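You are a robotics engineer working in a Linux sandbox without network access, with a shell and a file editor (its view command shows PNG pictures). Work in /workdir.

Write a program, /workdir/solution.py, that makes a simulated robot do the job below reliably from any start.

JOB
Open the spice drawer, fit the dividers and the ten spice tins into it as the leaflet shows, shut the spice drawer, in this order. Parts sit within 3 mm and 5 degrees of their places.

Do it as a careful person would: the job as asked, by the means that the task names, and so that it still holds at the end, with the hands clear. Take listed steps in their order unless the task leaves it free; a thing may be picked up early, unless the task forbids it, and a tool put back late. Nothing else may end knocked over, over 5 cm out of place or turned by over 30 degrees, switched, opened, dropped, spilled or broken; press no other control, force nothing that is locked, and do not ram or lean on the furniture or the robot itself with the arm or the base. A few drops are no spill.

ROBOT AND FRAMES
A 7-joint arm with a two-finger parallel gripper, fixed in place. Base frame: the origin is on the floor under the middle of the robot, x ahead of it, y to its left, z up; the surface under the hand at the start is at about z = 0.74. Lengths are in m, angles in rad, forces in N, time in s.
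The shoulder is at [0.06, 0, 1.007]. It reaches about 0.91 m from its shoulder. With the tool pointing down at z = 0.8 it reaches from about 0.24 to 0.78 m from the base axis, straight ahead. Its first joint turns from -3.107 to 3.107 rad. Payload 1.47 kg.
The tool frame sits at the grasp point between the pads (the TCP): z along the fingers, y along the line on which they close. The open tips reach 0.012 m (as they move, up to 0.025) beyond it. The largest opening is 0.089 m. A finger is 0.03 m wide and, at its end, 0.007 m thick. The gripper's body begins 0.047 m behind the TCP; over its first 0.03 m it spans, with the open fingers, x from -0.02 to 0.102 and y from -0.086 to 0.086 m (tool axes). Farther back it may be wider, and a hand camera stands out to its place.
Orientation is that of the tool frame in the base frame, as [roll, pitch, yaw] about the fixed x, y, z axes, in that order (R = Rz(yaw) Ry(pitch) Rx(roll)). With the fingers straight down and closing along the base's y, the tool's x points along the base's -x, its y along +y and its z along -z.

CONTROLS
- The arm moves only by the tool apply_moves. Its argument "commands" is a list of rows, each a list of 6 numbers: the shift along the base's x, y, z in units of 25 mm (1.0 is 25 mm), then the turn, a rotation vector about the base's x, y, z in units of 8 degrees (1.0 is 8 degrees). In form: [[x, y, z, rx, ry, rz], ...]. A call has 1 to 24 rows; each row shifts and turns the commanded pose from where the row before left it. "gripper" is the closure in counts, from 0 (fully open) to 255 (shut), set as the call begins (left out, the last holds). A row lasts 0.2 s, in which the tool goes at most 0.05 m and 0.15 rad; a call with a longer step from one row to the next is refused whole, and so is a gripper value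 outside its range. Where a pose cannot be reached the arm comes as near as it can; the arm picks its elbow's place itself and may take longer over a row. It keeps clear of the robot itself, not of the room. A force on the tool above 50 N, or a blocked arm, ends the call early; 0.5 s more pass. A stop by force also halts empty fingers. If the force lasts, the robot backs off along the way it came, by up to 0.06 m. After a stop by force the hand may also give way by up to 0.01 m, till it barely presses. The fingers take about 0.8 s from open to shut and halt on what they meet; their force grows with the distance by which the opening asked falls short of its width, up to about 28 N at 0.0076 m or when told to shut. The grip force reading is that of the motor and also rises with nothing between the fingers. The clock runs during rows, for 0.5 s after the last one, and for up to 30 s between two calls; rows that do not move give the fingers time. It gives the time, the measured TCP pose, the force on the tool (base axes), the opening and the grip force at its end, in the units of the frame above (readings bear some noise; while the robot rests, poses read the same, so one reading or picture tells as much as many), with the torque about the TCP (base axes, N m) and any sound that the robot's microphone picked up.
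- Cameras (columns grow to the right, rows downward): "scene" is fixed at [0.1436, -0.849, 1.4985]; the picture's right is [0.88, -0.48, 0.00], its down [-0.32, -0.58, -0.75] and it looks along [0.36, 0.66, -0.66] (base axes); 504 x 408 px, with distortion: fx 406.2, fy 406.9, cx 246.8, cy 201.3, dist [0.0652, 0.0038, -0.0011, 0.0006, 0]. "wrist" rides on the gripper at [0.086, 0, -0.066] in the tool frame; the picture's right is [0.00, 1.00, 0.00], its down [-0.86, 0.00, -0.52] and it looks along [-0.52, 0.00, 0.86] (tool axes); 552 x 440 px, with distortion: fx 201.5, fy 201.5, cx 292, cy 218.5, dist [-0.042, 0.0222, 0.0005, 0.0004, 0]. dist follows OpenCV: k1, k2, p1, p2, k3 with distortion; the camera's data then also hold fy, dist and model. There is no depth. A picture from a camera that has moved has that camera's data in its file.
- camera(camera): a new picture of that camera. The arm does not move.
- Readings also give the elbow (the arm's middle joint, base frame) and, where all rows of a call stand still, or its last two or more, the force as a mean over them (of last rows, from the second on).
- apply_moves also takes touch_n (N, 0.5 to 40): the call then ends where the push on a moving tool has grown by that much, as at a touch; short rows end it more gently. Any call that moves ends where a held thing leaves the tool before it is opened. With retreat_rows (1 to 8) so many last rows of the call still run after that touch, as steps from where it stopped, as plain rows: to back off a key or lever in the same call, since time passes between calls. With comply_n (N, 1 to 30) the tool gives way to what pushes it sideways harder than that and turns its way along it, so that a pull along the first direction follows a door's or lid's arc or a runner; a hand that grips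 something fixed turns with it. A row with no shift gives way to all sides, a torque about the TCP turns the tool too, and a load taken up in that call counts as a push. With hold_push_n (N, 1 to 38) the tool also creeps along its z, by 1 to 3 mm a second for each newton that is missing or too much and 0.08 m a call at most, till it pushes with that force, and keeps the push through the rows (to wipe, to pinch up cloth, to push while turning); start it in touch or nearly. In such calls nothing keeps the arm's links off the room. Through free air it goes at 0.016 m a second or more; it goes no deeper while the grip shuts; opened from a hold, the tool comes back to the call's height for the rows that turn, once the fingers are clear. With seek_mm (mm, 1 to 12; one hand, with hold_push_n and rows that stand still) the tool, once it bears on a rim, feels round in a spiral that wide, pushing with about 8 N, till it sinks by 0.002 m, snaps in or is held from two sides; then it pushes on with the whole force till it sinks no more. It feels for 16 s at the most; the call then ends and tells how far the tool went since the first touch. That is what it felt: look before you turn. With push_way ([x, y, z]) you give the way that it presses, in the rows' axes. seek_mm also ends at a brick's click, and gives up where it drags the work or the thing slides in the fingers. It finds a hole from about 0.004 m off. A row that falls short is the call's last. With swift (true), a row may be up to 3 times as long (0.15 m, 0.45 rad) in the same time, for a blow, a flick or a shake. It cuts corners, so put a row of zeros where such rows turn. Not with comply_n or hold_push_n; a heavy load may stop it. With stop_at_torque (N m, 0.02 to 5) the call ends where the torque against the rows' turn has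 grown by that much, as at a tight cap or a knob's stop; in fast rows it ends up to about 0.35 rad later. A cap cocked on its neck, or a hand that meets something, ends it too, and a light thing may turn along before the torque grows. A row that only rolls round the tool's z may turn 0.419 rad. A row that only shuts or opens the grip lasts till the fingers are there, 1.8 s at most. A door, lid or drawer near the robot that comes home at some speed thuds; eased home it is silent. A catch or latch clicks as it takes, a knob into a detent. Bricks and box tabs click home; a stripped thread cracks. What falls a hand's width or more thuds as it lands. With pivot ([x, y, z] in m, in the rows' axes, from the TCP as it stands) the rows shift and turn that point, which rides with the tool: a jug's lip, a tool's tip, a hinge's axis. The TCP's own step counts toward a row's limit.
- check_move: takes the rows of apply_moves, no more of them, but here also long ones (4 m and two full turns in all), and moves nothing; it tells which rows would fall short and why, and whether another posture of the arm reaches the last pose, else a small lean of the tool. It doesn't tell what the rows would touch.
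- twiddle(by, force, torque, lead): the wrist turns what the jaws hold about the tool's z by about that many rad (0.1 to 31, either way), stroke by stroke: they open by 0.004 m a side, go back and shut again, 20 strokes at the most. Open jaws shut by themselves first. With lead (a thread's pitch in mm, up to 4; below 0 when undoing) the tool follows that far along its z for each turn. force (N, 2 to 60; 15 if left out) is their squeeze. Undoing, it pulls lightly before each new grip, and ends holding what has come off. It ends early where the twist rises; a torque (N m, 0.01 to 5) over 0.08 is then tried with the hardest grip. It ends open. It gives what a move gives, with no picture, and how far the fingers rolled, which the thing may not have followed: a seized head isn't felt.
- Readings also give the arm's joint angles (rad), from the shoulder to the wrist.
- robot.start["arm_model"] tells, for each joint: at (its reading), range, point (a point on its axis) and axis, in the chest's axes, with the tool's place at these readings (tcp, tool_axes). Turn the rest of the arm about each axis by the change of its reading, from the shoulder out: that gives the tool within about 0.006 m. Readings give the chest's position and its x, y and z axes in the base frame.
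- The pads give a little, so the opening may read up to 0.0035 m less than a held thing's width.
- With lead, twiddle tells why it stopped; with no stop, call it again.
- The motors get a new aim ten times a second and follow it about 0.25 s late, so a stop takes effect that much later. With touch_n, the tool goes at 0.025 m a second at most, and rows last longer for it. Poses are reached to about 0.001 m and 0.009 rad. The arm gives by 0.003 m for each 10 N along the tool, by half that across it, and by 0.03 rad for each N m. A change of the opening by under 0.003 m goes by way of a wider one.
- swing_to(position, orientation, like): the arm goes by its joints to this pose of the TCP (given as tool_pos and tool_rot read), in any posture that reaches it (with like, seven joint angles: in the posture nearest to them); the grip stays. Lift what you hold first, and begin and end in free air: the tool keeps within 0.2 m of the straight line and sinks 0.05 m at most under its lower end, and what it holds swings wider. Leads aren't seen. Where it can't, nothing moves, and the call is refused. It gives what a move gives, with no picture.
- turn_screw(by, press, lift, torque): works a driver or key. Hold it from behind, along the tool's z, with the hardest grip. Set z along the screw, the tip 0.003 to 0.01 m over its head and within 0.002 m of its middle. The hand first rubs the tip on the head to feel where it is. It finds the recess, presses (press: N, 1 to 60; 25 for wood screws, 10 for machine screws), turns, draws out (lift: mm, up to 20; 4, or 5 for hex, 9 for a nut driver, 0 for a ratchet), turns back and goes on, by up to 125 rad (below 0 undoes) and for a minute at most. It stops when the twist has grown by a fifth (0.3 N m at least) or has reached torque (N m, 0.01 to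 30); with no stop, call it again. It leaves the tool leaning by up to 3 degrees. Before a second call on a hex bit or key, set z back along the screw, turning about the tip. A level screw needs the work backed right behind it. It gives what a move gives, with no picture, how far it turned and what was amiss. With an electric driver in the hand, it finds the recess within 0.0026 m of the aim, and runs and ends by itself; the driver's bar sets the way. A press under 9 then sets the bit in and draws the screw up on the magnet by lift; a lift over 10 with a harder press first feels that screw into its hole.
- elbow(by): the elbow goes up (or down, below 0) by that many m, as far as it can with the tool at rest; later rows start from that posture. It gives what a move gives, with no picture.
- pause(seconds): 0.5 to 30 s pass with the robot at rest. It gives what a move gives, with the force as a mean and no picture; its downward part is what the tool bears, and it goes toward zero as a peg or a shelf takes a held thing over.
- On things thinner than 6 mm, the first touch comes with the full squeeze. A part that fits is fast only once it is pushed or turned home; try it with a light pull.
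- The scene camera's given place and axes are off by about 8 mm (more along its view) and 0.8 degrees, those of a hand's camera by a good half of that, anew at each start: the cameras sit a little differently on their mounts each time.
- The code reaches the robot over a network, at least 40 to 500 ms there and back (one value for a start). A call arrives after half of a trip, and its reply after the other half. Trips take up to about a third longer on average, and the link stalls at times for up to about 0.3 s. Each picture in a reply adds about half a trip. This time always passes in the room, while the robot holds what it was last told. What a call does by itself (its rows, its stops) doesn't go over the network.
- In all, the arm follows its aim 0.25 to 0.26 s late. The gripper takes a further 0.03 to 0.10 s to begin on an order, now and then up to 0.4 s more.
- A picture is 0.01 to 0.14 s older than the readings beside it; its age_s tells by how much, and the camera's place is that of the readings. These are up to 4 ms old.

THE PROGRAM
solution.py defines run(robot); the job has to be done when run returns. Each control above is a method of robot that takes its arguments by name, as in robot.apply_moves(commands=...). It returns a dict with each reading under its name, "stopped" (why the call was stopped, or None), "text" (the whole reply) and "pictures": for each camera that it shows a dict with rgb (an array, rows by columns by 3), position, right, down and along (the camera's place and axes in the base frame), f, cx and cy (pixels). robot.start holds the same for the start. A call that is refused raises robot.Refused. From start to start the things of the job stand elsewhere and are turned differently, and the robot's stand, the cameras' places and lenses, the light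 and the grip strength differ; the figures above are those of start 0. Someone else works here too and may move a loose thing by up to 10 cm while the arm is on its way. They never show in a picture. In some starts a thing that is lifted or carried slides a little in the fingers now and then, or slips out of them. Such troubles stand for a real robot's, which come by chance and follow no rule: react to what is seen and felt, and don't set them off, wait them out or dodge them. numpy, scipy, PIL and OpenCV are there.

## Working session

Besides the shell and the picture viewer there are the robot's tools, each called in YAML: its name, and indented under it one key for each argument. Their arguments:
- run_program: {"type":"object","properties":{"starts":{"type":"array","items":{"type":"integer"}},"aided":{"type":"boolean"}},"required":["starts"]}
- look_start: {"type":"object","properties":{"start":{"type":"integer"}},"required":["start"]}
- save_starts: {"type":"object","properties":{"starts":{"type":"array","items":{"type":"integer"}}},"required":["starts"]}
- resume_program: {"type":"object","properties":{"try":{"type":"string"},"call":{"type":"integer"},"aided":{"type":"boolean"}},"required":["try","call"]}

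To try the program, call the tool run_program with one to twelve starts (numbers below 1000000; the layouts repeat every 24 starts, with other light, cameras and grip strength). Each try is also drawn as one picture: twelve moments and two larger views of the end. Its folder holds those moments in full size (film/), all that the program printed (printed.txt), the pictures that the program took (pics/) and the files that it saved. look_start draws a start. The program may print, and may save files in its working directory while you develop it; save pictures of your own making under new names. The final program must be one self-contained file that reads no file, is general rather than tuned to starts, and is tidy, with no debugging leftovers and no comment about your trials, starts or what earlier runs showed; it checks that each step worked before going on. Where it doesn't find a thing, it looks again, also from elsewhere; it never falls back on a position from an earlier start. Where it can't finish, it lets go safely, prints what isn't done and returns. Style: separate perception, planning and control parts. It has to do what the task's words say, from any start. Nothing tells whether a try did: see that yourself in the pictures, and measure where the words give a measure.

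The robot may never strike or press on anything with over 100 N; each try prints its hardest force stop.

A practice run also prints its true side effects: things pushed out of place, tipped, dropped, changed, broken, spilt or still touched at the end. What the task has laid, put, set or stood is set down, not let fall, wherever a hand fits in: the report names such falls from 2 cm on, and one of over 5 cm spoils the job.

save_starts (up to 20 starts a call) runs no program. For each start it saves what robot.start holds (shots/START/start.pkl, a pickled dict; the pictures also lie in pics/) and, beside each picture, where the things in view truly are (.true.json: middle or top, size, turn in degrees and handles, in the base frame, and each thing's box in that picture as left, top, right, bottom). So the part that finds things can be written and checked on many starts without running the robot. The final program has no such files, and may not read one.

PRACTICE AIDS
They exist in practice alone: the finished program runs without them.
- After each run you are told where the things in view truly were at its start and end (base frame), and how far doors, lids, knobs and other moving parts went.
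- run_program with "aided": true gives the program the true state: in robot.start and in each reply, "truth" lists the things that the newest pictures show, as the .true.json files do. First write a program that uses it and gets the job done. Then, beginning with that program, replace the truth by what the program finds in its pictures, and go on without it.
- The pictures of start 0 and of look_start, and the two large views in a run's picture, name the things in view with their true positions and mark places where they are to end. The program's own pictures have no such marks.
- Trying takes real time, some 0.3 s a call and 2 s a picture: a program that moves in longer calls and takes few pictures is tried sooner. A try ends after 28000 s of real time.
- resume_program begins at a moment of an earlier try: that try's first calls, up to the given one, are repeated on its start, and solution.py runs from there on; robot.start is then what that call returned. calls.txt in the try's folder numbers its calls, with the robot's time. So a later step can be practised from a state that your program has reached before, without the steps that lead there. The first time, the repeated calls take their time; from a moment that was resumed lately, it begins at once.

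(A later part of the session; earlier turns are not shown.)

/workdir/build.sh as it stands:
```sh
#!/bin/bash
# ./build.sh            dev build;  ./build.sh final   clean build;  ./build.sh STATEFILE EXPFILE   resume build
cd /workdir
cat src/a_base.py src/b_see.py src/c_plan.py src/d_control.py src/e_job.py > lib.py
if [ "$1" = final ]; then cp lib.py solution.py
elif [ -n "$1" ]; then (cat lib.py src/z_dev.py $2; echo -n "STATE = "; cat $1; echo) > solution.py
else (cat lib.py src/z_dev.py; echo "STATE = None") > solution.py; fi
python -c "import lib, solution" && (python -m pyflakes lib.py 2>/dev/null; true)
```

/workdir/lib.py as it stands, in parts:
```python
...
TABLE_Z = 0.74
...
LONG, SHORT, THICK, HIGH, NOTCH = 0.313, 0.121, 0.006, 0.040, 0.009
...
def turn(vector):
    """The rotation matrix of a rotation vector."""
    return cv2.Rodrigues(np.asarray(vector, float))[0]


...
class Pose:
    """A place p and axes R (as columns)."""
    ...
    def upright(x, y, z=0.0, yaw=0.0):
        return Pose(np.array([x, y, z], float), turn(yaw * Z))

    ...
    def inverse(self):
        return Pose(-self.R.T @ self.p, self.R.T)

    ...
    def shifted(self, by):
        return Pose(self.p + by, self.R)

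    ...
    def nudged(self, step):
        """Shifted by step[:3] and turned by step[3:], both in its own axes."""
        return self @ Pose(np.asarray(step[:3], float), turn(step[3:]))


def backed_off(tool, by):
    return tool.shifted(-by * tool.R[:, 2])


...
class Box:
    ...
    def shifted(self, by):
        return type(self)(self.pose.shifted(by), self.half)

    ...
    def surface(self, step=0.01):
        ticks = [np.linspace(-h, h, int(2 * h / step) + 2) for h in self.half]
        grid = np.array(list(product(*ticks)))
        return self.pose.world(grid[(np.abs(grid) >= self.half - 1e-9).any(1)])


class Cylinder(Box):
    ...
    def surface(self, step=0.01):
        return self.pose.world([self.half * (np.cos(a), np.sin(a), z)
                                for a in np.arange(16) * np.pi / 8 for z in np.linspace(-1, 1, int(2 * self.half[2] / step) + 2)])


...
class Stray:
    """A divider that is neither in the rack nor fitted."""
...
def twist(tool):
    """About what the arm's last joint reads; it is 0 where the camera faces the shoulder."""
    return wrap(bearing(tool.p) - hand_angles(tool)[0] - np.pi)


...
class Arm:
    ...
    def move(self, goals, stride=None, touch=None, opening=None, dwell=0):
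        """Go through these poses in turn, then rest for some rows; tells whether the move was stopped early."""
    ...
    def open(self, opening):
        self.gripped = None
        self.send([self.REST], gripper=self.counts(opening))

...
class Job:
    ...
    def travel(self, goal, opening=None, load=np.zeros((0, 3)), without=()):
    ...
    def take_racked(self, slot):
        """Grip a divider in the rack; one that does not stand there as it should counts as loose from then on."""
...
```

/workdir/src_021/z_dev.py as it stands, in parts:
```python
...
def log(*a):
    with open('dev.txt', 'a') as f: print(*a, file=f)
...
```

```bash
cd /workdir && sed -n 380,745p src/b_see.py
```

```text
        elsewhere, other = max(fits, key=lambda pair: pair[1].support * pair[1].count)
        if other.support > max(0.78, fit.support + 0.12):
            value, fit = elsewhere, other
    return value if fit.support > 0.55 and fit.count > (110 if max(slide, value) > TRAVEL / 2 else 45) else None


def table_colour(views, cabinet, slide):
    plane = Plane(cabinet.at_height(TABLE_Z), (TABLE_X[0] + 0.03, 0.15), (TABLE_Y[0] + 0.03, TABLE_Y[1] - 0.03), 0.01)
    solids = furniture_solids(cabinet, slide)
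    return np.median(np.vstack([view.colours(plane.points)[view.sees(plane.points, solids)] for view in views]), 0)


# ======================================================================================
# Perception: tins
# ======================================================================================

def colour_miss(colour, name):
    """How unlike a tin's lid a relative colour is; shade and a white sheen count for little."""
    colour, lid = np.asarray(colour, float), np.array(TIN_COLOURS[name])
    basis = np.column_stack([0.16 * lid, 0.07 * np.array(TIN_COLOURS["salt"])])
    covariance = basis @ basis.T + 0.03 ** 2 * np.eye(3)
    miss = colour - lid
    return np.sqrt(np.einsum("...i,ij,...j", miss, np.linalg.inv(covariance), miss))


def lid_colour(views, top, white, solids=()):
    points = top + disc(0.75 * TIN_RADIUS)
    samples = np.vstack([view.colours(points)[view.sees(points, solids)] for view in views])
    return np.median(samples, 0) / white if len(samples) > 8 else np.full(3, 9.0)


def search_lids(views, plane, solids):
    """Round outlines of a lid's size on a plane, as (score, middle)."""
    rim, angles = circle(TIN_RADIUS - 0.0005, 72)
    total, weight = 0.0, 0.0
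    for view in views:
        directions, seen = plane.edge_field(view, solids, 0.012)
        sight = view.eye - plane.points
        sharpness = np.abs(sight[..., 2]) / (sight ** 2).sum(-1) ** 1.5
        sharpness *= plane.mean_over(seen, rim) > 0.6
        total += sharpness * plane.agreement(directions, rim, angles)
        weight += sharpness * plane.mean_over(seen, rim)
    return plane.peaks(total / (weight + 0.2), 0.02, 0.45)[:30]


def tin_outline(eye):
    """What the eye sees of a tin's two rims and of its sides, in the tin's frame."""
    rim, angles = circle(TIN_RADIUS - 0.0005)
    tangents = np.column_stack([-np.sin(angles), np.cos(angles), 0 * angles])
    facing = rim @ eye > 1.5 * TIN_RADIUS ** 2
    parts = []
    for end in (TIN_HEIGHT / 2 - 0.0004, 0.0004 - TIN_HEIGHT / 2):
        shown = facing | (eye[2] / end > 1)
        parts.append((rim[shown] + end * Z, tangents[shown]))
    if facing.any():
        seam = TIN_HEIGHT / 2 - LID_HEIGHT
        parts.append(lines(rod_outline((0, 0, 0.004 - TIN_HEIGHT / 2), (0, 0, seam - 0.003), BODY_RADIUS, eye)
                           + rod_outline((0, 0, seam + 0.001), (0, 0, TIN_HEIGHT / 2 - 0.002), TIN_RADIUS - 0.0002, eye), 0.003))
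    return tuple(np.vstack(part) for part in zip(*parts))


def locate_tins(views, plane, names, white, solids):
    """The poses of those named tins whose lids lie on the plane, near enough to an eye to be made out."""
    tins, costs = [], []
    for score, top in search_lids(views, plane, solids):
        by_distance = sorted(views, key=lambda view: np.linalg.norm(view.eye - top))
        near = [view for view in by_distance if np.linalg.norm(view.eye - top) < 0.55 and view.sees(top[None], solids)[0]][:2]
        if near:
            others = [tin_solid(other) for other in tins if np.linalg.norm(other.p - top) < 0.15]
            pose, fit = fit_pose(near, Pose.upright(*(top - TIN_HEIGHT / 2 * Z)), tin_outline, (0.004, 0.004, 0, 0, 0, 0),
                                 (4, 3, 2), solids + others)
            has_room = clearance(pose.p, solids) > 0.012 and all(np.linalg.norm(pose.p - other.p) > 0.042 for other in tins)
            if has_room and fit.support > 0.5 and score + fit.support > 1.25:
                colour = lid_colour(near, pose.p + TIN_HEIGHT / 2 * Z, white, solids)
                tins.append(pose)
                costs.append([colour_miss(colour, name) + 4 * max(1.6 - score - fit.support, 0) for name in TIN_COLOURS])
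    if not tins:
        return {}
    costs, all_names = np.array(costs), list(TIN_COLOURS)
    return {all_names[j]: tins[i] for i, j in zip(*linear_sum_assignment(np.minimum(costs, 8)))
            if costs[i, j] < 6.5 and all_names[j] in names}


# ======================================================================================
# Perception: dividers and their rack
# ======================================================================================

def woodiness(colours, white):
    """From 0 to 1, how much each colour looks like a divider's."""
    red, green, blue = np.moveaxis(np.maximum(colours, 1) / white, -1, 0)
    return (np.clip((0.82 - blue / red) / 0.15, 0, 1) * np.clip((blue / red - 0.22) / 0.1, 0, 1)
            * np.clip((0.17 - np.abs(green / red - 0.8)) / 0.06, 0, 1) * np.clip((red - 0.25) / 0.15, 0, 1))


def search_rack(view, plane, filled, yaws, white, solids):
    """Find the rack by the dividers in its filled slots (slot: length). Gives its frame and a score up to 1."""
    upper, lower = (plane.points + (z - plane.frame.p[2]) * Z for z in (RACK_FLOOR + HIGH - 0.001, RACK_TOP + 0.004))
    wood = np.minimum(*(woodiness(view.colours(points), white) * view.sees(points, solids) for points in (upper, lower)))

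    def pattern(slots, start, end, aside):
        return lines([((s * (length / 2 * start[0] + start[1]), (slot - 2) * RACK_PITCH + y, 0),
                       (s * (length / 2 * end[0] + end[1]), (slot - 2) * RACK_PITCH + y, 0))
                      for slot, length in slots.items() for s in (-1, 1) for y in aside], plane.step)[0]

    next_slots = {min(filled) - 1: SHORT, max(filled) + 1: SHORT}
    patterns = [(1.0, pattern(filled, (0, 0), (1, 0), (-0.0015, 0.0015))), (-0.4, pattern(filled, (0, 0), (1, 0), (-0.013, 0.013))),
                (-0.4, pattern(filled, (1, 0.002), (1, 0.022), (0,))), (-0.4, pattern(next_slots, (0, 0), (1, 0), (0,)))]
    return plane.best_pose(yaws, lambda R: sum(weight * plane.mean_over(wood, offsets @ R.T) for weight, offsets in patterns))


def wood_view(view, white):
    """The view with wood made to stand out, and shadows played down."""
    red, _, blue = np.eye(3) * white.mean() / white
    return view.mixed(np.column_stack([1.5 * (red - blue), np.full(3, 0.07), np.zeros(3)]))


def divider_outline(length, eye):
    """A divider's outer edges as the eye sees them, and the near lips of the notches on top of the long one."""
    x, y, z = length / 2, THICK / 2, HIGH / 2
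    notches = LONG_NOTCHES if length == LONG else []
    stops = [-x, *(at + s * NOTCH / 2 for at in notches for s in (-1, 1)), x]
    along = [((a + 0.001, s * y, z), (b - 0.001, s * y, z)) for a, b in zip(stops[::2], stops[1::2]) for s in (-1, 1)]
    upright = [((e * x, s * y, 0.002 - z), (e * x, s * y, z - 0.002)) for e in (-1, 1) for s in (-1, 1)]
    lips = [(at + np.sign(eye[0] - at) * NOTCH / 2, z) for at in notches]
    ends = [(e * x, -z if e * eye[0] > x else z) for e in (-1, 1)]
    across = [((at, -0.5 * y, level), (at, 0.5 * y, level)) for at, level in lips + ends]
    return tuple(np.vstack(part) for part in zip(lines(along, 0.005), lines(upright, 0.005), lines(across, 0.0003)))


def fit_standing_divider(views, guess, length, solids):
    """Fit an upright divider whose height is known and whose place is known to a few millimetres."""
    fits = [fit_pose(views, guess.shifted(along * guess.R[:, 0]), partial(divider_outline, length), (0.004, 0.003, 0, 0, 0, 0.03),
                     (6, 4, 3, 2), solids, partial(divider_solid, length=length)) for along in (0, -0.006, 0.006)]
    return best_of(fits)


def rack_outline(eye):
    """The ends and top edges of the rack's ribs, and the rim of its base."""
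    edges = [edge for slot in range(5) for s in (-1, 1) for edge in np.array(
        rectangle((-RACK_HALF[0], RACK_HALF[0]), 0.0027, RACK_TOP)) + ((slot - 2) * RACK_PITCH + s * (RIB_PAIR / 2 - 0.0027)) * Y]
    return lines(edges + rectangle((-RACK_HALF[0], RACK_HALF[0]), RACK_HALF[1], RACK_FLOOR), 0.004)


def search_bare_rack(view, plane, yaws, white, solids):
    """Find the rack as a black patch of its size. Gives its frame and a score up to 1."""
    points = plane.points + (RACK_FLOOR + 0.003 - plane.frame.p[2]) * Z
    black = ((view.colours(points) / white).mean(-1) < 0.6) & view.sees(points, solids)
    inside = np.array(list(product(np.linspace(-1, 1, 23) * RACK_HALF[0], np.linspace(-1, 1, 43) * RACK_HALF[1], [0])))
    around = np.vstack([lines(rectangle((-RACK_HALF[0] - d, RACK_HALF[0] + d), RACK_HALF[1] + d, 0), plane.step)[0]
                        for d in (0.003, 0.007, 0.011)])
    return plane.best_pose(yaws, lambda R: plane.mean_over(black, inside @ R.T) - plane.mean_over(black, around @ R.T))


def locate_rack(view, plane, yaws, filled, white, solids):
    """The rack's frame, by its dividers if it holds any, and a score up to 1."""
    spread, reaches = (0.004, 0.004, 0, 0, 0, 0.03), (5, 3, 2, 2)
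    if not filled:
        rough, score = search_bare_rack(view, plane, yaws, white, solids)
        return fit_pose([view], rough, rack_outline, spread, reaches, solids)[0], score

    def outline(eye):
        slots = [(rack_slot(Pose.upright(0, 0), slot).p, length) for slot, length in filled.items()]
        parts = [(divider_outline(length, eye - at), at) for at, length in slots]
        return np.vstack([points + at for (points, _), at in parts]), np.vstack([tangents for (_, tangents), _ in parts])

    rough, score = search_rack(view, plane, filled, yaws, white, solids)
    return fit_pose([wood_view(view, white)], rough, outline, spread, reaches, solids)[0], score


# ======================================================================================
# Perception: parts that have fallen, and may lie any way
# ======================================================================================

class Silhouette:
    """A picture's votes, from -1 to 1, on whether each pixel shows a part that is not accounted for."""

    def __init__(self, view, likeness, background, lookalikes):
        self.view, self.eye, self.rays = view, view.eye, view.rays()
        behind, alike = (reduce(np.minimum, (solid.depth(self.eye, self.rays) for solid in solids)) for solids in (background, lookalikes))
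        self.free = np.minimum(behind, alike)
        explained = ndimage.binary_dilation(((alike < behind) | np.isinf(behind)).reshape(likeness.shape), iterations=3)
        self.votes = (np.minimum(2 * likeness - 1, ~explained) * view.usable).ravel()

    def votes_at(self, points):
        pixels = self.view.pixel_numbers(points)
        return self.votes[pixels] * (np.linalg.norm(points - self.eye, axis=1) < self.free[pixels])

    def cropped(self, solid, pixels):
        """Only the pixels that look at this solid, and no more than so many."""
        kept = np.flatnonzero((solid.depth(self.eye, self.rays) < np.inf) & (self.votes != 0))
        kept, part = np.random.default_rng(0).permutation(kept)[:pixels], copy(self)
        part.rays, part.free, part.votes = self.rays[kept], self.free[kept], self.votes[kept]
        return part

    def votes_for(self, solid):
        return self.votes[solid.depth(self.eye, self.rays) < self.free]


def visual_hull(silhouettes, near):
    """The points round a place that no picture votes against, and that two or more vote for."""
    floor = Plane(Pose.upright(*near[:2], TABLE_Z), (-0.3, 0.3), (-0.3, 0.3), 0.003).points.reshape(-1, 3)
    layers = []
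    for height in np.arange(0.002, 0.17, 0.004):
        votes = np.array([silhouette.votes_at(floor + height * Z) for silhouette in silhouettes])
        layers.append(floor[(votes.min(0) > -0.35) & (votes.sum(0) > 1.5)] + height * Z)
    return np.vstack(layers)


def main_line(points, half_length, radius):
    """A frame whose x runs through the rod-shaped space of this size that holds most of the points."""
    pairs = points[np.random.default_rng(0).integers(len(points), size=(300, 2))]
    best = np.zeros(len(points), bool)
    for start, end in pairs:
        offsets = points - (start + end) / 2
        along = offsets @ unit(end - start)
        inside = (np.abs(along) < 1.2 * half_length) & ((offsets ** 2).sum(1) - along ** 2 < radius ** 2)
        best = inside if inside.sum() > best.sum() else best
    middle = points[best].mean(0)
    axis = np.linalg.svd(points[best] - middle, full_matrices=False)[2][0]
    aside = unit(np.cross(Z, axis))
    return Pose(middle, np.column_stack([axis, aside, np.cross(axis, aside)]))


def climb(score, pose, steps, scales):
    """Shift and turn a pose by ever smaller steps while its score rises; gives the score and the pose."""
    best = score(pose)
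    for scale in scales:
        before = -np.inf
        while best > before:
            before = best
            for step in np.vstack([steps, -steps]) * scale:
                best, pose = max((best, pose), (score(pose.nudged(step)), pose.nudged(step)), key=lambda pair: pair[0])
    return best, pose


def votes_near(silhouettes, solid_at, region, pixels):
    """A function that gives the votes for a solid at any pose within a region."""
    crops = [silhouette.cropped(region, pixels) for silhouette in silhouettes]
    return lambda pose: np.concatenate([crop.votes_for(solid_at(pose)) for crop in crops])


def levelled(pose, axes):
    """The pose turned till the steepest of these of its axes stands vertical, if that takes only a little."""
    swing = min((turn_onto(s * pose.R[:, k], Z) for k in axes for s in (1, -1)), key=np.linalg.norm)
    return Pose(pose.p, turn(swing) @ pose.R) if np.linalg.norm(swing) < 0.13 else pose


def notch_evidence(views, pose, length, solids):
    """How much the views speak for notches where this pose puts them, by the contrast along the divider's face and edge."""
    spots, level = (LONG_NOTCHES, 1) if length == LONG else ([0.0], -1)
    evidence = 0.0
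    for view, spot in product(views, spots):
        eye = pose.local(view.eye)
        face = np.sign(eye[1]) * Y
        strips = [(face, [THICK / 2 * face + level * z * Z for z in (0.008, 0.011, 0.014, 0.017)]),
                  (level * Z, [y * Y + level * HIGH / 2 * Z for y in (-0.0012, 0, 0.0012)])]
        for normal, strip in strips:
            points = pose.world(np.array(strip)[:, None] + (spot + np.arange(-18, 19) * 0.001)[:, None] * X)
            facing, seen = unit(eye - spot * X - strip[1]) @ normal, view.sees(points, solids).all(1)
            if facing > 0.15 and seen.any():
                profile = ndimage.uniform_filter1d(np.log(view.colours(points[seen]).clip(0) + 10).mean(0), 4, axis=0)
                before, at, after = profile[2:-22], profile[12:-12], profile[22:-2]
                contrast = np.linalg.norm(at - (before + after) / 2, axis=1) - np.linalg.norm(before - after, axis=1) / 2
                evidence += np.clip(contrast.max() / 0.2 - 1, -1, 1) * facing * seen.mean()
    return evidence


def locate_fallen_divider(views, near, length, white, backdrop):
    """The pose of a divider that lies somewhere near a point, or None, and whether that is more than a glimpse."""
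    silhouettes = [Silhouette(view, woodiness(cv2.GaussianBlur(view.rgb, (0, 0), 0.6), white), *backdrop) for view in views]
    hull = visual_hull(silhouettes, near)
    if len(hull) < 30:
        return None, False
    rough = main_line(hull, length / 2, HIGH * 0.6)
    votes = votes_near(silhouettes, partial(divider_solid, length=length), Box(rough, (0.8 * length, HIGH, HIGH)), 9000)
    steps = np.diag([1, 1, 1, 2 / HIGH, 2 / length, 2 / length])
    _, pose = max((climb(lambda pose: votes(pose).sum(), rough.nudged((0, 0, 0, roll, 0, 0)), steps, (0.008, 0.004, 0.002, 0.001, 0.0005))
                   for roll in np.radians(np.arange(0, 180, 30))), key=lambda pair: pair[0])
    if votes(pose).sum() < 0.45 * max(len(votes(pose)), 300):
        return rough, False
    score, level = climb(lambda pose: votes(pose).sum(), levelled(pose, (1, 2)), steps[:3], (0.001, 0.0005))
    pose = level if score > 0.96 * votes(pose).sum() else pose
    ways = (pose, pose.nudged((0, 0, 0, np.pi, 0, 0)))
    return max(ways, key=lambda way: notch_evidence(views, way, length, sum(backdrop, [])) + 0.05 * way.R[2, 2]), True


def tin_likeness(colours, name):
    """From 0 to 1, how much each relative colour looks like a tin's, in light or in shade."""
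    def hue(colour):
        return np.log((colour[..., ::2] + 0.02) / (colour[..., 1:2] + 0.02))

    colours, own = np.maximum(colours, 0.01), np.array(TIN_COLOURS[name])
    size, light = np.linalg.norm(hue(own)), colours.mean(-1) / own.mean()
    depth = np.clip(hue(colours) @ hue(own) / size, np.maximum(0.65 * size / np.maximum(light, 1) ** 1.5, 0.08), 1.3 * size)
    miss = np.linalg.norm(hue(colours) - depth[..., None] * hue(own) / size, axis=-1) / (0.02 / colours.mean(-1) + 0.17 * depth)
    return np.clip(2.5 - 2 * miss, 0, 1) * np.clip(7 - light / 0.3, 0, 1) * np.clip(light / 0.2 - 1, 0, 1)


def lid_evidence(views, pose, name, white, solids):
    """How clearly the seam and the colour of the end that z points to mark it as the lid."""
    seams, ends = [0.0], []
    for view in views:
        eye, rim = pose.local(view.eye), circle(TIN_RADIUS - 0.0003)[0]
        rings = pose.world(rim + (TIN_HEIGHT / 2 - LID_HEIGHT + np.arange(-7, 8) * 0.0005)[:, None, None] * Z)
        shown = (unit(eye - rim) * unit(rim)).sum(1) * view.sees(rings[7], solids) > 0.45
        if shown.sum() > 3:
            light = np.median(np.log(view.colours(rings[:, shown]).mean(-1).clip(5)), 1)
            seams.append((light[4:-4] - np.maximum(light[:-8], light[8:])).max())
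        end = pose.world(disc(0.75 * TIN_RADIUS) + TIN_HEIGHT / 2 * Z)
        if unit(eye - TIN_HEIGHT / 2 * Z)[2] > 0.25:
            ends += list(tin_likeness(view.colours(end) / white, name)[view.sees(end, solids)] - 0.4)
    return 5 * max(seams) + sum(ends) / (len(ends) + 20)


def locate_fallen_tin(views, near, name, white, backdrop, solids):
    """The pose of a tin that stands or lies somewhere near a point, or None, and whether that is more than a glimpse."""
    silhouettes = [Silhouette(view, 0.3 + 0.7 * tin_likeness(cv2.GaussianBlur(view.rgb, (0, 0), 1.0) / white, name), *backdrop) for view in views]
    hull = visual_hull(silhouettes, near)
    if len(hull) < 30:
        return None, False
    rough = Pose.upright(*main_line(hull, TIN_HEIGHT / 2, TIN_RADIUS).p)
    votes = votes_near(silhouettes, tin_solid, Box(rough, [TIN_HEIGHT] * 3), 2000)
    around = [solid for solid in solids if solid.distance(rough.p) < TIN_HEIGHT]

    def score(pose):
        return votes(pose).sum() - 2e4 * max(0.02 - clearance(pose.p, around), 0)

    tilts = [0 * Z] + [tilt * heading(k * step) for tilt, step in ((0.8, np.pi / 2), (np.pi / 2, np.pi / 4)) for k in range(4)]
    matches = [climb(score, rough.nudged((0, 0, 0, *tilt)), np.diag([1, 1, 1, 40, 40, 0])[:5], (0.008, 0.004, 0.002)) for tilt in tilts]
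    fits = [fit_pose(views, pose.nudged((0, 0, 0, flip, 0, 0)), tin_outline, (0.005, 0.005, 0.005, 0.2, 0.2, 0), (8, 6, 4, 3, 2, 2), solids)
            for _, pose in sorted(matches, key=lambda pair: -pair[0])[:6] for flip in (0, np.pi)]
    pose, fit = max(fits, key=lambda pair: pair[1].support * pair[1].count / (pair[1].count + 40))
    way = max((pose, pose.nudged((0, 0, 0, np.pi, 0, 0))), key=lambda way: lid_evidence(views, way, name, white, solids) + 0.2 * way.R[2, 2])
    return levelled(way, (2,)), fit.support > 0.66 and fit.count > 100


# ======================================================================================
# Perception: the leaflet
# ======================================================================================

def read_plan(view, cabinet, white):
    """The tins' names from the leaflet's view from above, back row first and left to right, or None."""
    plane = Plane(leaflet_frame(cabinet), (-0.12, 0.36), (-0.24, 0.09), 0.001)
    directions, _ = plane.edge_field(view, faint=0.015)
    grid = np.array([((column - 2) * PLAN_PITCH, (row - 0.5) * PLAN_PITCH, 0) for row in range(2) for column in range(5)])
    best = (-1.0, None, None)
    for scale in np.arange(0.7, 1.41, 0.035):
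        rim, angles = circle(0.37 * PLAN_PITCH * scale)
        roundness = cv2.GaussianBlur(plane.agreement(directions, rim, angles), (0, 0), 1.0)
        for skew in np.radians(np.arange(-8, 8.1, 2)):
            spots = scale * grid @ turn(skew * Z).T
            score = plane.mean_over(roundness, spots)
            if score.max() > best[0]:
                best = (score.max(), plane.points.reshape(-1, 3)[score.argmax()] + spots @ plane.frame.R.T, scale)
    score, spots, scale = best
    patch = disc(0.22 * PLAN_PITCH * scale) @ plane.frame.R.T
    colours = np.array([np.median(view.colours(spot + patch), 0) for spot in spots]) / white
    colours *= np.mean(list(TIN_COLOURS.values())) / colours.mean()
    names = list(TIN_COLOURS)
    costs = np.column_stack([colour_miss(colours, name) for name in names])
    rows, columns = linear_sum_assignment(costs)
    clear = score > 0.3 and costs[rows, columns].max() < 6 and view.sees(spots).all()
    return [names[k] for k in columns] if clear else None
```

```bash
cd /workdir && cat exp/dropdiv.py; sed -n 1,139p src/z_dev.py; cat dig.py
```

```text
# ---------------- forced drops (development only) ----------------
P_DIVIDER, P_TIN = 1.0, 0.0
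RNG = []
def arm_drops():
    send = Arm.send
    def dropping(self, rows, **o):
        k = getattr(self, 'drop_in', None)
        if k is None or not self.gripped or 'gripper' in o or o.get('touch_n'): return send(self, rows, **o)
        if len(rows) <= k:
            self.drop_in -= len(rows); return send(self, rows, **o)
        self.drop_in = None
        tilt = np.r_[0, 0, 0, RNG[0].normal(size=2).clip(-1.5, 1.5) * 0.45, 0]
        reps = int(RNG[0].integers(1, 6)) if self.gripped > 0.043 and self.pose.p[2] > 0.85 else 1
        send(self, rows[:k] + [tilt.tolist()] * reps)
        send(self, [rows[k]], gripper=self.counts(self.gripped + 0.012))
        send(self, [(-tilt).tolist()] * reps, gripper=255)
        log('DROP at', self.pose.p * 1e3, 'after', k)
        self.aim = self.pose
        self.open(self.gripped + 0.01)
        raise Slipped
    Arm.send = dropping
    for name, p in (('fit_divider', P_DIVIDER), ('fit_tin', P_TIN)):
        def armed(self, *a, f=getattr(Job, name), p=p):
            if not RNG: RNG.append(np.random.default_rng(int(abs(self.world.cabinet.p[0]) * 1e7) % 100000))
            self.arm.drop_in = int(RNG[0].integers(3, 12)) if RNG[0].random() < p else None
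            try: return f(self, *a)
            except Unfinished as e:
                print('FAILED', a, e); log('FAILED', a, e); self.withdraw()
                if self.world.strays: raise
            finally: self.arm.drop_in = None
        setattr(Job, name, armed)
arm_drops()
Job.fit_tins = lambda self: None
Job.return_rack = lambda self: None
Job.slide_drawer_ = Job.slide_drawer
Job.shut_drawer = lambda self: None


# ---------------- development wrapper (not part of the final program) ----------------
import pickle, time, traceback, os
np.set_printoptions(suppress=True, precision=1, linewidth=220)
REC = []
def log(*a):
    with open('dev.txt', 'a') as f: print(*a, file=f)
class Recorder:
    def __init__(s, robot):
        s.r, s.start, s.Refused, s.n = robot, robot.start, robot.Refused, 0
        s.truth = robot.start.get('truth', [])
        s.f = open('rec.pkl', 'wb'); s.dump('start', {}, robot.start)
    def dump(s, name, k, r):
        r = dict(r)
        if r.get('pictures'):
            r['pictures'] = {c: {**p, 'rgb': cv2.imencode('.png', np.asarray(p['rgb'], np.uint8))[1]} for c, p in r['pictures'].items()}
        pickle.dump((name, k, r), s.f); s.f.flush()
    def __getattr__(s, name):
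        def call(**k):
            r = getattr(s.r, name)(**k); s.n += 1; s.dump(name, k, r)
            s.truth = r.get('truth', s.truth)
            return r
        return call
def instrument(rec):
    def short(x):
        if isinstance(x, Stray): return 'S' + short(x.pose)
        if isinstance(x, (Box, Grasp)): return '.'
        if isinstance(x, Pose): return f"P{x.p*1e3}y{np.degrees(x.yaw):.1f}"
        if isinstance(x, (View, np.ndarray, partial)) or callable(x): return '.'
        if isinstance(x, (list, tuple)): return '[' + ','.join(short(y) for y in x[:4]) + ']'
        if isinstance(x, float): return f'{x:.4f}'
        return str(x)
    depth = [0]
    def trace(cls, name):
        f = getattr(cls, name)
        def g(self, *a, **k):
            log(f"{'  '*depth[0]}> {name} {' '.join(short(x) for x in a)} #{rec.n}"); depth[0] += 1
            try: r = f(self, *a, **k)
            finally: depth[0] -= 1
            if r is not None and not isinstance(r, View): log(f"{'  '*depth[0]}< {name} {short(r)}")
            return r
        setattr(cls, name, g)
    for name, f in list(vars(Job).items()):
        if callable(f) and name not in ('__init__', 'rise', 'look_with', 'look_from', 'check_slide', 'travel', 'keep_drawer_open', 'search', 'look_round'): trace(Job, name)
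    move = Arm.move
    def logged_move(self, goals, *a, **k):
        try: return move(self, goals, *a, **k)
        finally:
            g, s = goals[-1], self.state
            held = ''
            if self.gripped and rec.truth:
                t = min(rec.truth, key=lambda t: np.linalg.norm(self.pose.p - t['centre']))
                held = f" {t['name']} in tool {self.pose.local(t['centre'])*1e3} tilt {t.get('tilt')}"
            log(f"{'  '*depth[0]}#{rec.n} t{s['time']:.0f} to {g.p*1e3} err {(self.pose.p-g.p)*1e3} {np.degrees(turn_vector(self.pose.R@g.R.T))} F{s.get('mean force', s['wrist_force'])} T{s['wrist_torque']} w{s['width']*1e3:.1f}"
                f" q3 {s['joint angles'][2]:.2f} q7 {s['joint angles'][6]:.2f}{held} {'STOP '+s['stopped'][11:50] if s['stopped'] else ''}")
    Arm.move = logged_move
    def watch(name, show):
        f = globals()[name]
        def g(*a, **k):
            t = time.process_time(); r = f(*a, **k); log(f"{'  '*depth[0]}= {name} {show(r, a)} ({time.process_time()-t:.1f}s)"); return r
        globals()[name] = g
    def off(p, word):
        L = [t for t in rec.truth if word in t['name']]
        if not L: return f'{p.p*1e3}'
        return f"err{(p.p-min(L, key=lambda t: np.linalg.norm(p.p-t['centre']))['centre'])*1e3}"
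    watch('search_cabinet', lambda r, a: f'{short(r[0])} {r[1]:.2f}')
    watch('calibrate', lambda r, a: f"{short(r[0])} slide {r[1]*1e3:.1f} sup {r[2].support:.2f} cam {a[0][0].camera.error*1e3} true {[(t['handles'], t['now']) for t in rec.truth if 'handles' in t]}")
    watch('read_plan', lambda r, a: r)
    watch('locate_rack', lambda r, a: f'{short(r[0])} {r[1]:.2f}')
    watch('locate_tins', lambda r, a: ' '.join(f'{n} {off(p, n)}' for n, p in r.items()))
    watch('fit_held', lambda r, a: f"moved {a[1].local(r[0].p)*1e3} {np.degrees(turn_vector(a[1].R.T@r[0].R))} sup {r[1].support:.2f} {off(r[0], '')}")
    watch('fit_standing_divider', lambda r, a: f"moved {a[1].local(r[0].p)*1e3} {np.degrees(wrap(r[0].yaw-a[1].yaw)):.1f} sup {r[1].support:.2f} {off(r[0], 'divider')}")
    def truly(p, word): return [(t['yaw'], t['tilt'], t['foot_top_z']) for t in sorted([t for t in rec.truth if word in t['name']], key=lambda t: np.linalg.norm(p.p-t['centre']))[:1]]
    watch('locate_fallen_divider', lambda r, a: r[0] and f"{r[1]} {short(r[0])} z-row {r[0].R[2]*100} {off(r[0], 'divider')} true {truly(r[0], 'divider')}")
    watch('locate_fallen_tin', lambda r, a: r[0] and f"{r[1]} {short(r[0])} axis {r[0].R[:, 2]*100} {off(r[0], a[2])} true {truly(r[0], a[2])}")
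    def grasp(g, solid): return g and f"w{g.width*1e3:.0f} o{g.opening*1e3:.0f} {short(g.tool)} in part {solid.pose.local(g.tool.p)*1e3} lean {np.degrees(hand_angles(g.tool)[1])} cost {g.cost:.2f}"
    watch('plan_grasp', lambda r, a: grasp(r, a[0]))
    watch('plan_push', lambda r, a: f"{grasp(r[0], a[0])} {None if r[1] is None else r[1]*1e3}")
    watch('plan_parking', lambda r, a: r and f"{short(r)} lean {np.degrees(hand_angles(r)[1])} axis {(r @ a[2]).R[:, 2]*100}")
    watch('locate_drawer', lambda r, a: f"{r and round(r*1e3, 2)} from {a[2]*1e3:.2f} true {[t['now'] for t in rec.truth if 'now' in t]}")
    watch('plan_rack_place', lambda r, a: short(r))
    watch('tins_to_move', lambda r, a: r)
final_run = run
def plain(x):
    if isinstance(x, list): return [plain(v) for v in x]
    if isinstance(x, Stray): return ('Stray', plain(x.pose), x.length, x.setbacks, x.stale)
    if isinstance(x, Pose): return ('Pose', x.p.tolist(), x.R.tolist())
    if isinstance(x, np.ndarray): return ('array', x.tolist())
    if isinstance(x, dict): return {k: plain(v) for k, v in x.items()}
    if isinstance(x, np.floating): return float(x)
    return x
def unplain(x):
    if isinstance(x, list): return [unplain(v) for v in x]
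    if isinstance(x, tuple) and x and x[0] == 'Stray': return Stray(unplain(x[1]), *x[2:])
    if isinstance(x, tuple) and x and x[0] == 'Pose': return Pose(np.array(x[1]), np.array(x[2]))
    if isinstance(x, tuple) and x and x[0] == 'array': return np.array(x[1])
    if isinstance(x, dict): return {k: unplain(v) for k, v in x.items()}
    return x
def dump_state(job, n):
    st = dict(world=plain(vars(job.world)), plan=job.plan, rack_home=plain(job.rack_home), error=plain(job.arm.camera.error), on_tool=plain(job.arm.on_tool), aim=plain(job.arm.aim), n=n)
    with open(f'state_{n}.txt', 'w') as f: f.write(repr(st))
def log_parts(job, rec, tag):
    w = job.world
    for t in rec.truth:
        if 'divider' in t['name'] or 'tin' in t['name']: log(tag, t['name'], w.drawer.local(t['centre'])*1e3, t.get('tilt'), round(t.get('yaw', 0)-np.degrees(w.cabinet.yaw), 1))
def run(robot):
    rec = Recorder(robot); instrument(rec); REC.append(rec)
    shut = Job.shut_drawer
    def shut_drawer(self):
        if rec.truth: self.look_from(-0.09, 0, 0.97, np.pi); log_parts(self, rec, 'FINAL')
        shut(self)
    Job.shut_drawer = shut_drawer
    for name in ('open_drawer', 'fit_divider', 'fit_tin', 'shut_drawer', 'return_rack', 'find_stray', 'find_tins', 'find_tin', 'grip_fallen', 'lay_tin_aside', 'free_divider'):
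        def saving(self, *a, f=getattr(Job, name)): dump_state(self, rec.n); return f(self, *a)
        setattr(Job, name, saving)
    try:
        if STATE is None: final_run(rec)
        else:
            st = unplain(STATE); rec.n = st['n']
            rec.start = {**rec.start, **robot.apply_moves(commands=[[0.0] * 6])}
            rec.start['pictures'] = {c: robot.camera(camera=c)['pictures'][c] for c in ('wrist', 'scene')}; rec.n += 3
            job = Job(rec); job.world = World(**st['world']); job.plan, job.rack_home = st['plan'], st['rack_home']
            job.arm.camera.error, job.arm.on_tool = st['error'], st['on_tool']
            if 'aim' in st: job.arm.aim = st['aim']
            experiment(job, rec)
    except Exception: print(traceback.format_exc()[-1500:])
    print('calls', rec.n)
LIMIT = [None]
def limit_time():
    search = Job.search
    def limited(self, *a):
        if LIMIT[0] and time.process_time() > LIMIT[0]: raise Unfinished('dev time limit')
        return search(self, *a)
    Job.search = limited
    for name in ('fit_divider', 'fit_tin'):
        def timed(self, *a, f=getattr(Job, name)): LIMIT[0] = time.process_time() + 420; return f(self, *a)
        setattr(Job, name, timed)
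limit_time()
import sys,re,os
keep=('DROP','locate_fallen','plan_grasp','plan_push','< grip_fallen','> turn_up','< turn_up','> rest_divider','< take_stray','< insert_divider','< press_home','FAILED','> fit_divider','< reach_in','> leave_slipped','> drag_rack','> take_racked','> fit_tin ')
for run in sys.argv[1:]:
    L=[l.strip() for l in open(f'runs/{run}/dev.txt') if any(k in l for k in keep)]
    print('=====',run,len(L))
    out=['']
    for l in L:
        l=re.sub(r'\s+',' ',l).replace('locate_fallen_divider','LFD').replace('locate_fallen_tin','LFT').replace('[ ','[')
        if l.startswith('> fit_divider'): out.append(l)
        elif l.startswith(('< insert_divider','< press_home','< reach_in','< turn_up','< grip_fallen','< take_stray','> leave_slipped','> take_racked')): out[-1]+=' |'+l.split()[1][:6]+('!' if 'False' in l else '')
        else:
            l=re.sub(r' z-row \[[^\]]*\]','',l) if 'LFD' in l else l
            out.append(re.sub(r' \([\d.]+s\)','',l)[:175])
    a=int(os.environ.get('A',0)); print('\n'.join(out[a:a+int(os.environ.get('N',34))]))
```

```bash
cd /workdir && cat > exp/beside.py <<'EOF'
# ---------------- a divider laid flat beside the drawer (development only) ----------------
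_open = Job.open_drawer
def open_after_laying(self):
    arm, w = self.arm, self.world
    side = 1 if int(abs(w.cabinet.p[0]) * 1e7) % 2 else -1
    held = None
    while held is None: held = self.take_racked(min(w.racked))
    foot = w.cabinet @ Pose.upright(-0.055, side * 0.189, TABLE_Z + 0.002)
    tilted = foot.nudged((0, 0, 0, side * 0.55, 0, 0)) @ Pose.upright(0, 0, HIGH / 2)
    place = min((tilted, tilted.nudged((0, 0, 0, 0, 0, np.pi))), key=lambda p: abs(twist(p @ held.inverse())))
    tool = place @ held.inverse()
    self.travel(tool.shifted(0.07 * Z), load=Box(held, (SHORT / 2, THICK, HIGH / 2 + 0.02)).surface())
    arm.move([tool.shifted(-0.005 * Z)], 0.004, touch=4)
    arm.open(0.012); arm.open(0.028)
    arm.move([backed_off(arm.aim, 0.05)], 0.005)
    log('DROP side', side)
    w.strays.append(Stray(w.cabinet @ Pose(np.array([-0.055, side * 0.17, TABLE_Z + 0.003]), turn(np.pi / 2 * X)), SHORT, stale=True))
    _open(self)
Job.open_drawer = open_after_laying
Job.fit_tins = lambda self: None
EOF
./build.sh none.txt exp/beside.py; cat none.txt
```

```text
None
```

run_program:
  starts: [177,178,179,180]
  aided: true

```text
start 177: the program ran to its end; ended at 498 s after 230 calls; force stops 0; side effects: none; picture: runs/022_start177/film.png
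truly, at the start (base frame, m): spice drawer middle [0.331, 0.585, 0.781], slid to 0.0 (shut 0.0, open 0.175); long divider middle [-0.013, 0.733, 0.768], turned 34.0 degrees; short divider middle [0.011, 0.698, 0.768], turned 34.0 degrees; short divider middle [0.035, 0.663, 0.768], turned 34.0 degrees; short divider middle [0.058, 0.629, 0.768], turned 34.0 degrees; short divider middle [0.082, 0.594, 0.768], turned 34.0 degrees; paprika tin middle [0.562, 0.401, 0.77], turned 24.0 degrees; basil tin middle [0.255, 0.292, 0.77], turned 65.0 degrees; salt tin middle [0.513, 0.281, 0.77], turned -161.0 degrees; sumac tin middle [0.432, 0.246, 0.77], turned -140.0 degrees; curry tin middle [0.674, 0.256, 0.77], turned 128.0 degrees; poppy seed tin middle [0.659, 0.149, 0.77], turned -45.0 degrees; turmeric tin middle [0.197, 0.352, 0.77], turned 168.0 degrees; pepper tin middle [0.456, 0.117, 0.77], turned 138.0 degrees; mint tin middle [0.523, 0.045, 0.77], turned 89.0 degrees; cinnamon tin middle [0.186, 0.541, 0.77], turned -16.0 degrees
truly, at the end (base frame, m): spice drawer middle [0.211, 0.466, 0.781], slid to 0.169 (shut 0.0, open 0.175); long divider middle [0.235, 0.489, 0.782], turned -45.0 degrees; short divider middle [0.167, 0.557, 0.782], turned 45.0 degrees; short divider middle [0.212, 0.512, 0.782], turned 45.0 degrees; short divider middle [0.257, 0.466, 0.782], turned 45.0 degrees; short divider middle [0.11, 0.603, 0.743], turned 44.0 degrees; paprika tin middle [0.562, 0.401, 0.77], turned 24.0 degrees; basil tin middle [0.288, 0.246, 0.77], turned 64.0 degrees; salt tin middle [0.513, 0.281, 0.77], turned -161.0 degrees; sumac tin middle [0.432, 0.246, 0.77], turned -140.0 degrees; curry tin middle [0.674, 0.256, 0.77], turned 128.0 degrees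; poppy seed tin middle [0.659, 0.149, 0.77], turned -45.0 degrees; turmeric tin middle [0.357, 0.274, 0.77], turned 142.0 degrees; pepper tin middle [0.456, 0.117, 0.77], turned 138.0 degrees; mint tin middle [0.523, 0.045, 0.77], turned 89.0 degrees; cinnamon tin middle [-0.002, 0.521, 0.77], turned 18.0 degrees
truly, parts that move: spice drawer slides from 0 (shut) to 175 (open) mm: 0 at the start, 0 to 175 on the way, 169 at the end
Done: look over the table
Done: clear the drawer's way
Done: open the drawer
Stopped: the rack could not be moved. Not done: fit the dividers; fit the tins; shut the drawer; put the rack back
calls 230

start 178: the program ran to its end; ended at 1618 s after 517 calls; force stops 0; side effects: none; picture: runs/022_start178/film.png
truly, at the start (base frame, m): spice drawer middle [0.648, -0.07, 0.781], slid to 0.0 (shut 0.0, open 0.175); long divider middle [0.478, 0.285, 0.768], turned -21.0 degrees; short divider middle [0.463, 0.246, 0.768], turned -21.0 degrees; short divider middle [0.448, 0.207, 0.768], turned -21.0 degrees; short divider middle [0.433, 0.167, 0.768], turned -21.0 degrees; short divider middle [0.418, 0.128, 0.768], turned -21.0 degrees; paprika tin middle [0.372, -0.308, 0.77], turned 19.0 degrees; basil tin middle [0.58, -0.324, 0.77], turned 114.0 degrees; salt tin middle [0.394, 0.001, 0.77], turned -158.0 degrees; sumac tin middle [0.365, -0.514, 0.77], turned 98.0 degrees; curry tin middle [0.618, -0.467, 0.77], turned 116.0 degrees; poppy seed tin middle [0.446, -0.093, 0.77], turned 171.0 degrees; turmeric tin middle [0.448, -0.181, 0.77], turned 48.0 degrees; pepper tin middle [0.49, -0.556, 0.77], turned 176.0 degrees; mint tin middle [0.687, -0.357, 0.77], turned 89.0 degrees; cinnamon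 tin middle [0.425, -0.388, 0.77], turned -99.0 degrees
truly, at the end (base frame, m): spice drawer middle [0.473, -0.07, 0.781], slid to 0.175 (shut 0.0, open 0.175); long divider middle [0.506, -0.07, 0.782], turned -90.0 degrees; short divider middle [0.505, 0.027, 0.782], turned 0.0 degrees; short divider middle [0.505, -0.038, 0.782], turned 0.0 degrees; short divider middle [0.505, -0.101, 0.782], turned -180.0 degrees; short divider middle [0.501, -0.238, 0.743], turned 0.0 degrees; paprika tin middle [0.372, -0.308, 0.77], turned 19.0 degrees; basil tin middle [0.58, -0.324, 0.77], turned 114.0 degrees; salt tin middle [0.537, 0.17, 0.77], turned -138.0 degrees; sumac tin middle [0.365, -0.514, 0.77], turned 98.0 degrees; curry tin middle [0.536, -0.47, 0.77], turned 112.0 degrees; poppy seed tin middle [0.336, -0.24, 0.77], turned -179.0 degrees; turmeric tin middle [0.446, -0.309, 0.77], turned 35.0 degrees; pepper tin middle [0.49, -0.556, 0.77], turned 176.0 degrees; mint tin middle [0.586, -0.402, 0.77], turned 111.0 degrees; cinnamon tin middle [0.425, -0.388, 0.77], turned -99.0 degrees
truly, parts that move: spice drawer slides from 0 (shut) to 175 (open) mm: 0 at the start, 0 to 175 on the way, 175 at the end
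Done: look over the table
Done: clear the drawer's way
Done: open the drawer
Stopped: dev time limit. Not done: fit the dividers; fit the tins; shut the drawer; put the rack back
calls 517

start 179: the program ran to its end; ended at 1253 s after 389 calls; force stops 0; side effects: none; picture: runs/022_start179/film.png
truly, at the start (base frame, m): spice drawer middle [0.698, 0.03, 0.781], slid to 0.0 (shut 0.0, open 0.175); long divider middle [0.572, 0.476, 0.768], turned -8.0 degrees; short divider middle [0.566, 0.434, 0.768], turned -8.0 degrees; short divider middle [0.56, 0.393, 0.768], turned -8.0 degrees; short divider middle [0.555, 0.351, 0.768], turned -8.0 degrees; short divider middle [0.549, 0.31, 0.768], turned -8.0 degrees; paprika tin middle [0.491, -0.379, 0.77], turned 157.0 degrees; basil tin middle [0.657, -0.209, 0.77], turned 67.0 degrees; salt tin middle [0.559, -0.104, 0.77], turned -48.0 degrees; sumac tin middle [0.466, 0.049, 0.77], turned -142.0 degrees; curry tin middle [0.626, -0.285, 0.77], turned -61.0 degrees; poppy seed tin middle [0.842, -0.263, 0.77], turned 13.0 degrees; turmeric tin middle [0.585, -0.475, 0.77], turned -46.0 degrees; pepper tin middle [0.665, -0.395, 0.77], turned -28.0 degrees; mint tin middle [0.431, -0.175, 0.77], turned 64.0 degrees; cinnamon tin middle [0.507, -0.182, 0.77], turned -82.0 degrees
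truly, at the end (base frame, m): spice drawer middle [0.529, 0.03, 0.781], slid to 0.1686 (shut 0.0, open 0.175); long divider middle [0.562, 0.03, 0.782], turned -90.0 degrees; short divider middle [0.563, 0.126, 0.782], turned 0.0 degrees; short divider middle [0.562, 0.062, 0.782], turned 0.0 degrees; short divider middle [0.562, -0.002, 0.782], turned 0.0 degrees; short divider middle [0.55, 0.2, 0.743], turned -2.0 degrees; paprika tin middle [0.491, -0.379, 0.77], turned 157.0 degrees; basil tin middle [0.657, -0.209, 0.77], turned 67.0 degrees; salt tin middle [0.577, -0.231, 0.77], turned -60.0 degrees; sumac tin middle [0.387, 0.2, 0.77], turned -117.0 degrees; curry tin middle [0.626, -0.285, 0.77], turned -61.0 degrees; poppy seed tin middle [0.557, -0.311, 0.77], turned -1.0 degrees; turmeric tin middle [0.585, -0.475, 0.77], turned -46.0 degrees; pepper tin middle [0.616, -0.38, 0.77], turned -29.0 degrees; mint tin middle [0.431, -0.175, 0.77], turned 64.0 degrees; cinnamon tin middle [0.507, -0.21, 0.77], turned -85.0 degrees
truly, parts that move: spice drawer slides from 0 (shut) to 175 (open) mm: 0 at the start, 0 to 175 on the way, 168.6 at the end
Done: look over the table
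Done: clear the drawer's way
Done: open the drawer
Stopped: dev time limit. Not done: fit the dividers; fit the tins; shut the drawer; put the rack back
calls 389

start 180: the program ran to its end; ended at 1193 s after 404 calls; force stops 0; side effects: none; picture: runs/022_start180/film.png
truly, at the start (base frame, m): spice drawer middle [0.648, 0.08, 0.781], slid to 0.0 (shut 0.0, open 0.175); long divider middle [0.509, 0.495, 0.768], turned 9.0 degrees; short divider middle [0.516, 0.454, 0.768], turned 9.0 degrees; short divider middle [0.523, 0.412, 0.768], turned 9.0 degrees; short divider middle [0.529, 0.371, 0.768], turned 9.0 degrees; short divider middle [0.536, 0.329, 0.768], turned 9.0 degrees; paprika tin middle [0.379, -0.284, 0.77], turned -63.0 degrees; basil tin middle [0.435, -0.44, 0.77], turned -34.0 degrees; salt tin middle [0.409, -0.023, 0.77], turned 68.0 degrees; sumac tin middle [0.521, 0.017, 0.77], turned 91.0 degrees; curry tin middle [0.498, 0.16, 0.77], turned -156.0 degrees; poppy seed tin middle [0.585, -0.159, 0.77], turned 148.0 degrees; turmeric tin middle [0.502, -0.122, 0.77], turned 120.0 degrees; pepper tin middle [0.632, -0.335, 0.77], turned -49.0 degrees; mint tin middle [0.372, -0.131, 0.77], turned -136.0 degrees; cinnamon tin middle [0.406, -0.363, 0.77], turned 93.0 degrees
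truly, at the end (base frame, m): spice drawer middle [0.648, 0.08, 0.781], slid to 0.0 (shut 0.0, open 0.175); paprika tin middle [0.379, -0.284, 0.77], turned -63.0 degrees; basil tin middle [0.435, -0.44, 0.77], turned -34.0 degrees; salt tin middle [0.437, -0.169, 0.77], turned 47.0 degrees; curry tin middle [0.368, 0.271, 0.77], turned -164.0 degrees; turmeric tin middle [0.508, -0.19, 0.77], turned -173.0 degrees; mint tin middle [0.372, -0.131, 0.77], turned -136.0 degrees; divider rack middle [0.523, 0.413, 0.75], turned -81.0 degrees; leaflet middle [0.803, 0.499, 0.873], turned -89.0 degrees
truly, parts that move: spice drawer slides from 0 (shut) to 175 (open) mm: 0 at the start, 0 to 175 on the way, 0 at the end
Done: look over the table
Done: clear the drawer's way
Done: open the drawer
Done: fit the dividers
Done: fit the tins
Done: shut the drawer
Done: put the rack back
calls 404
```

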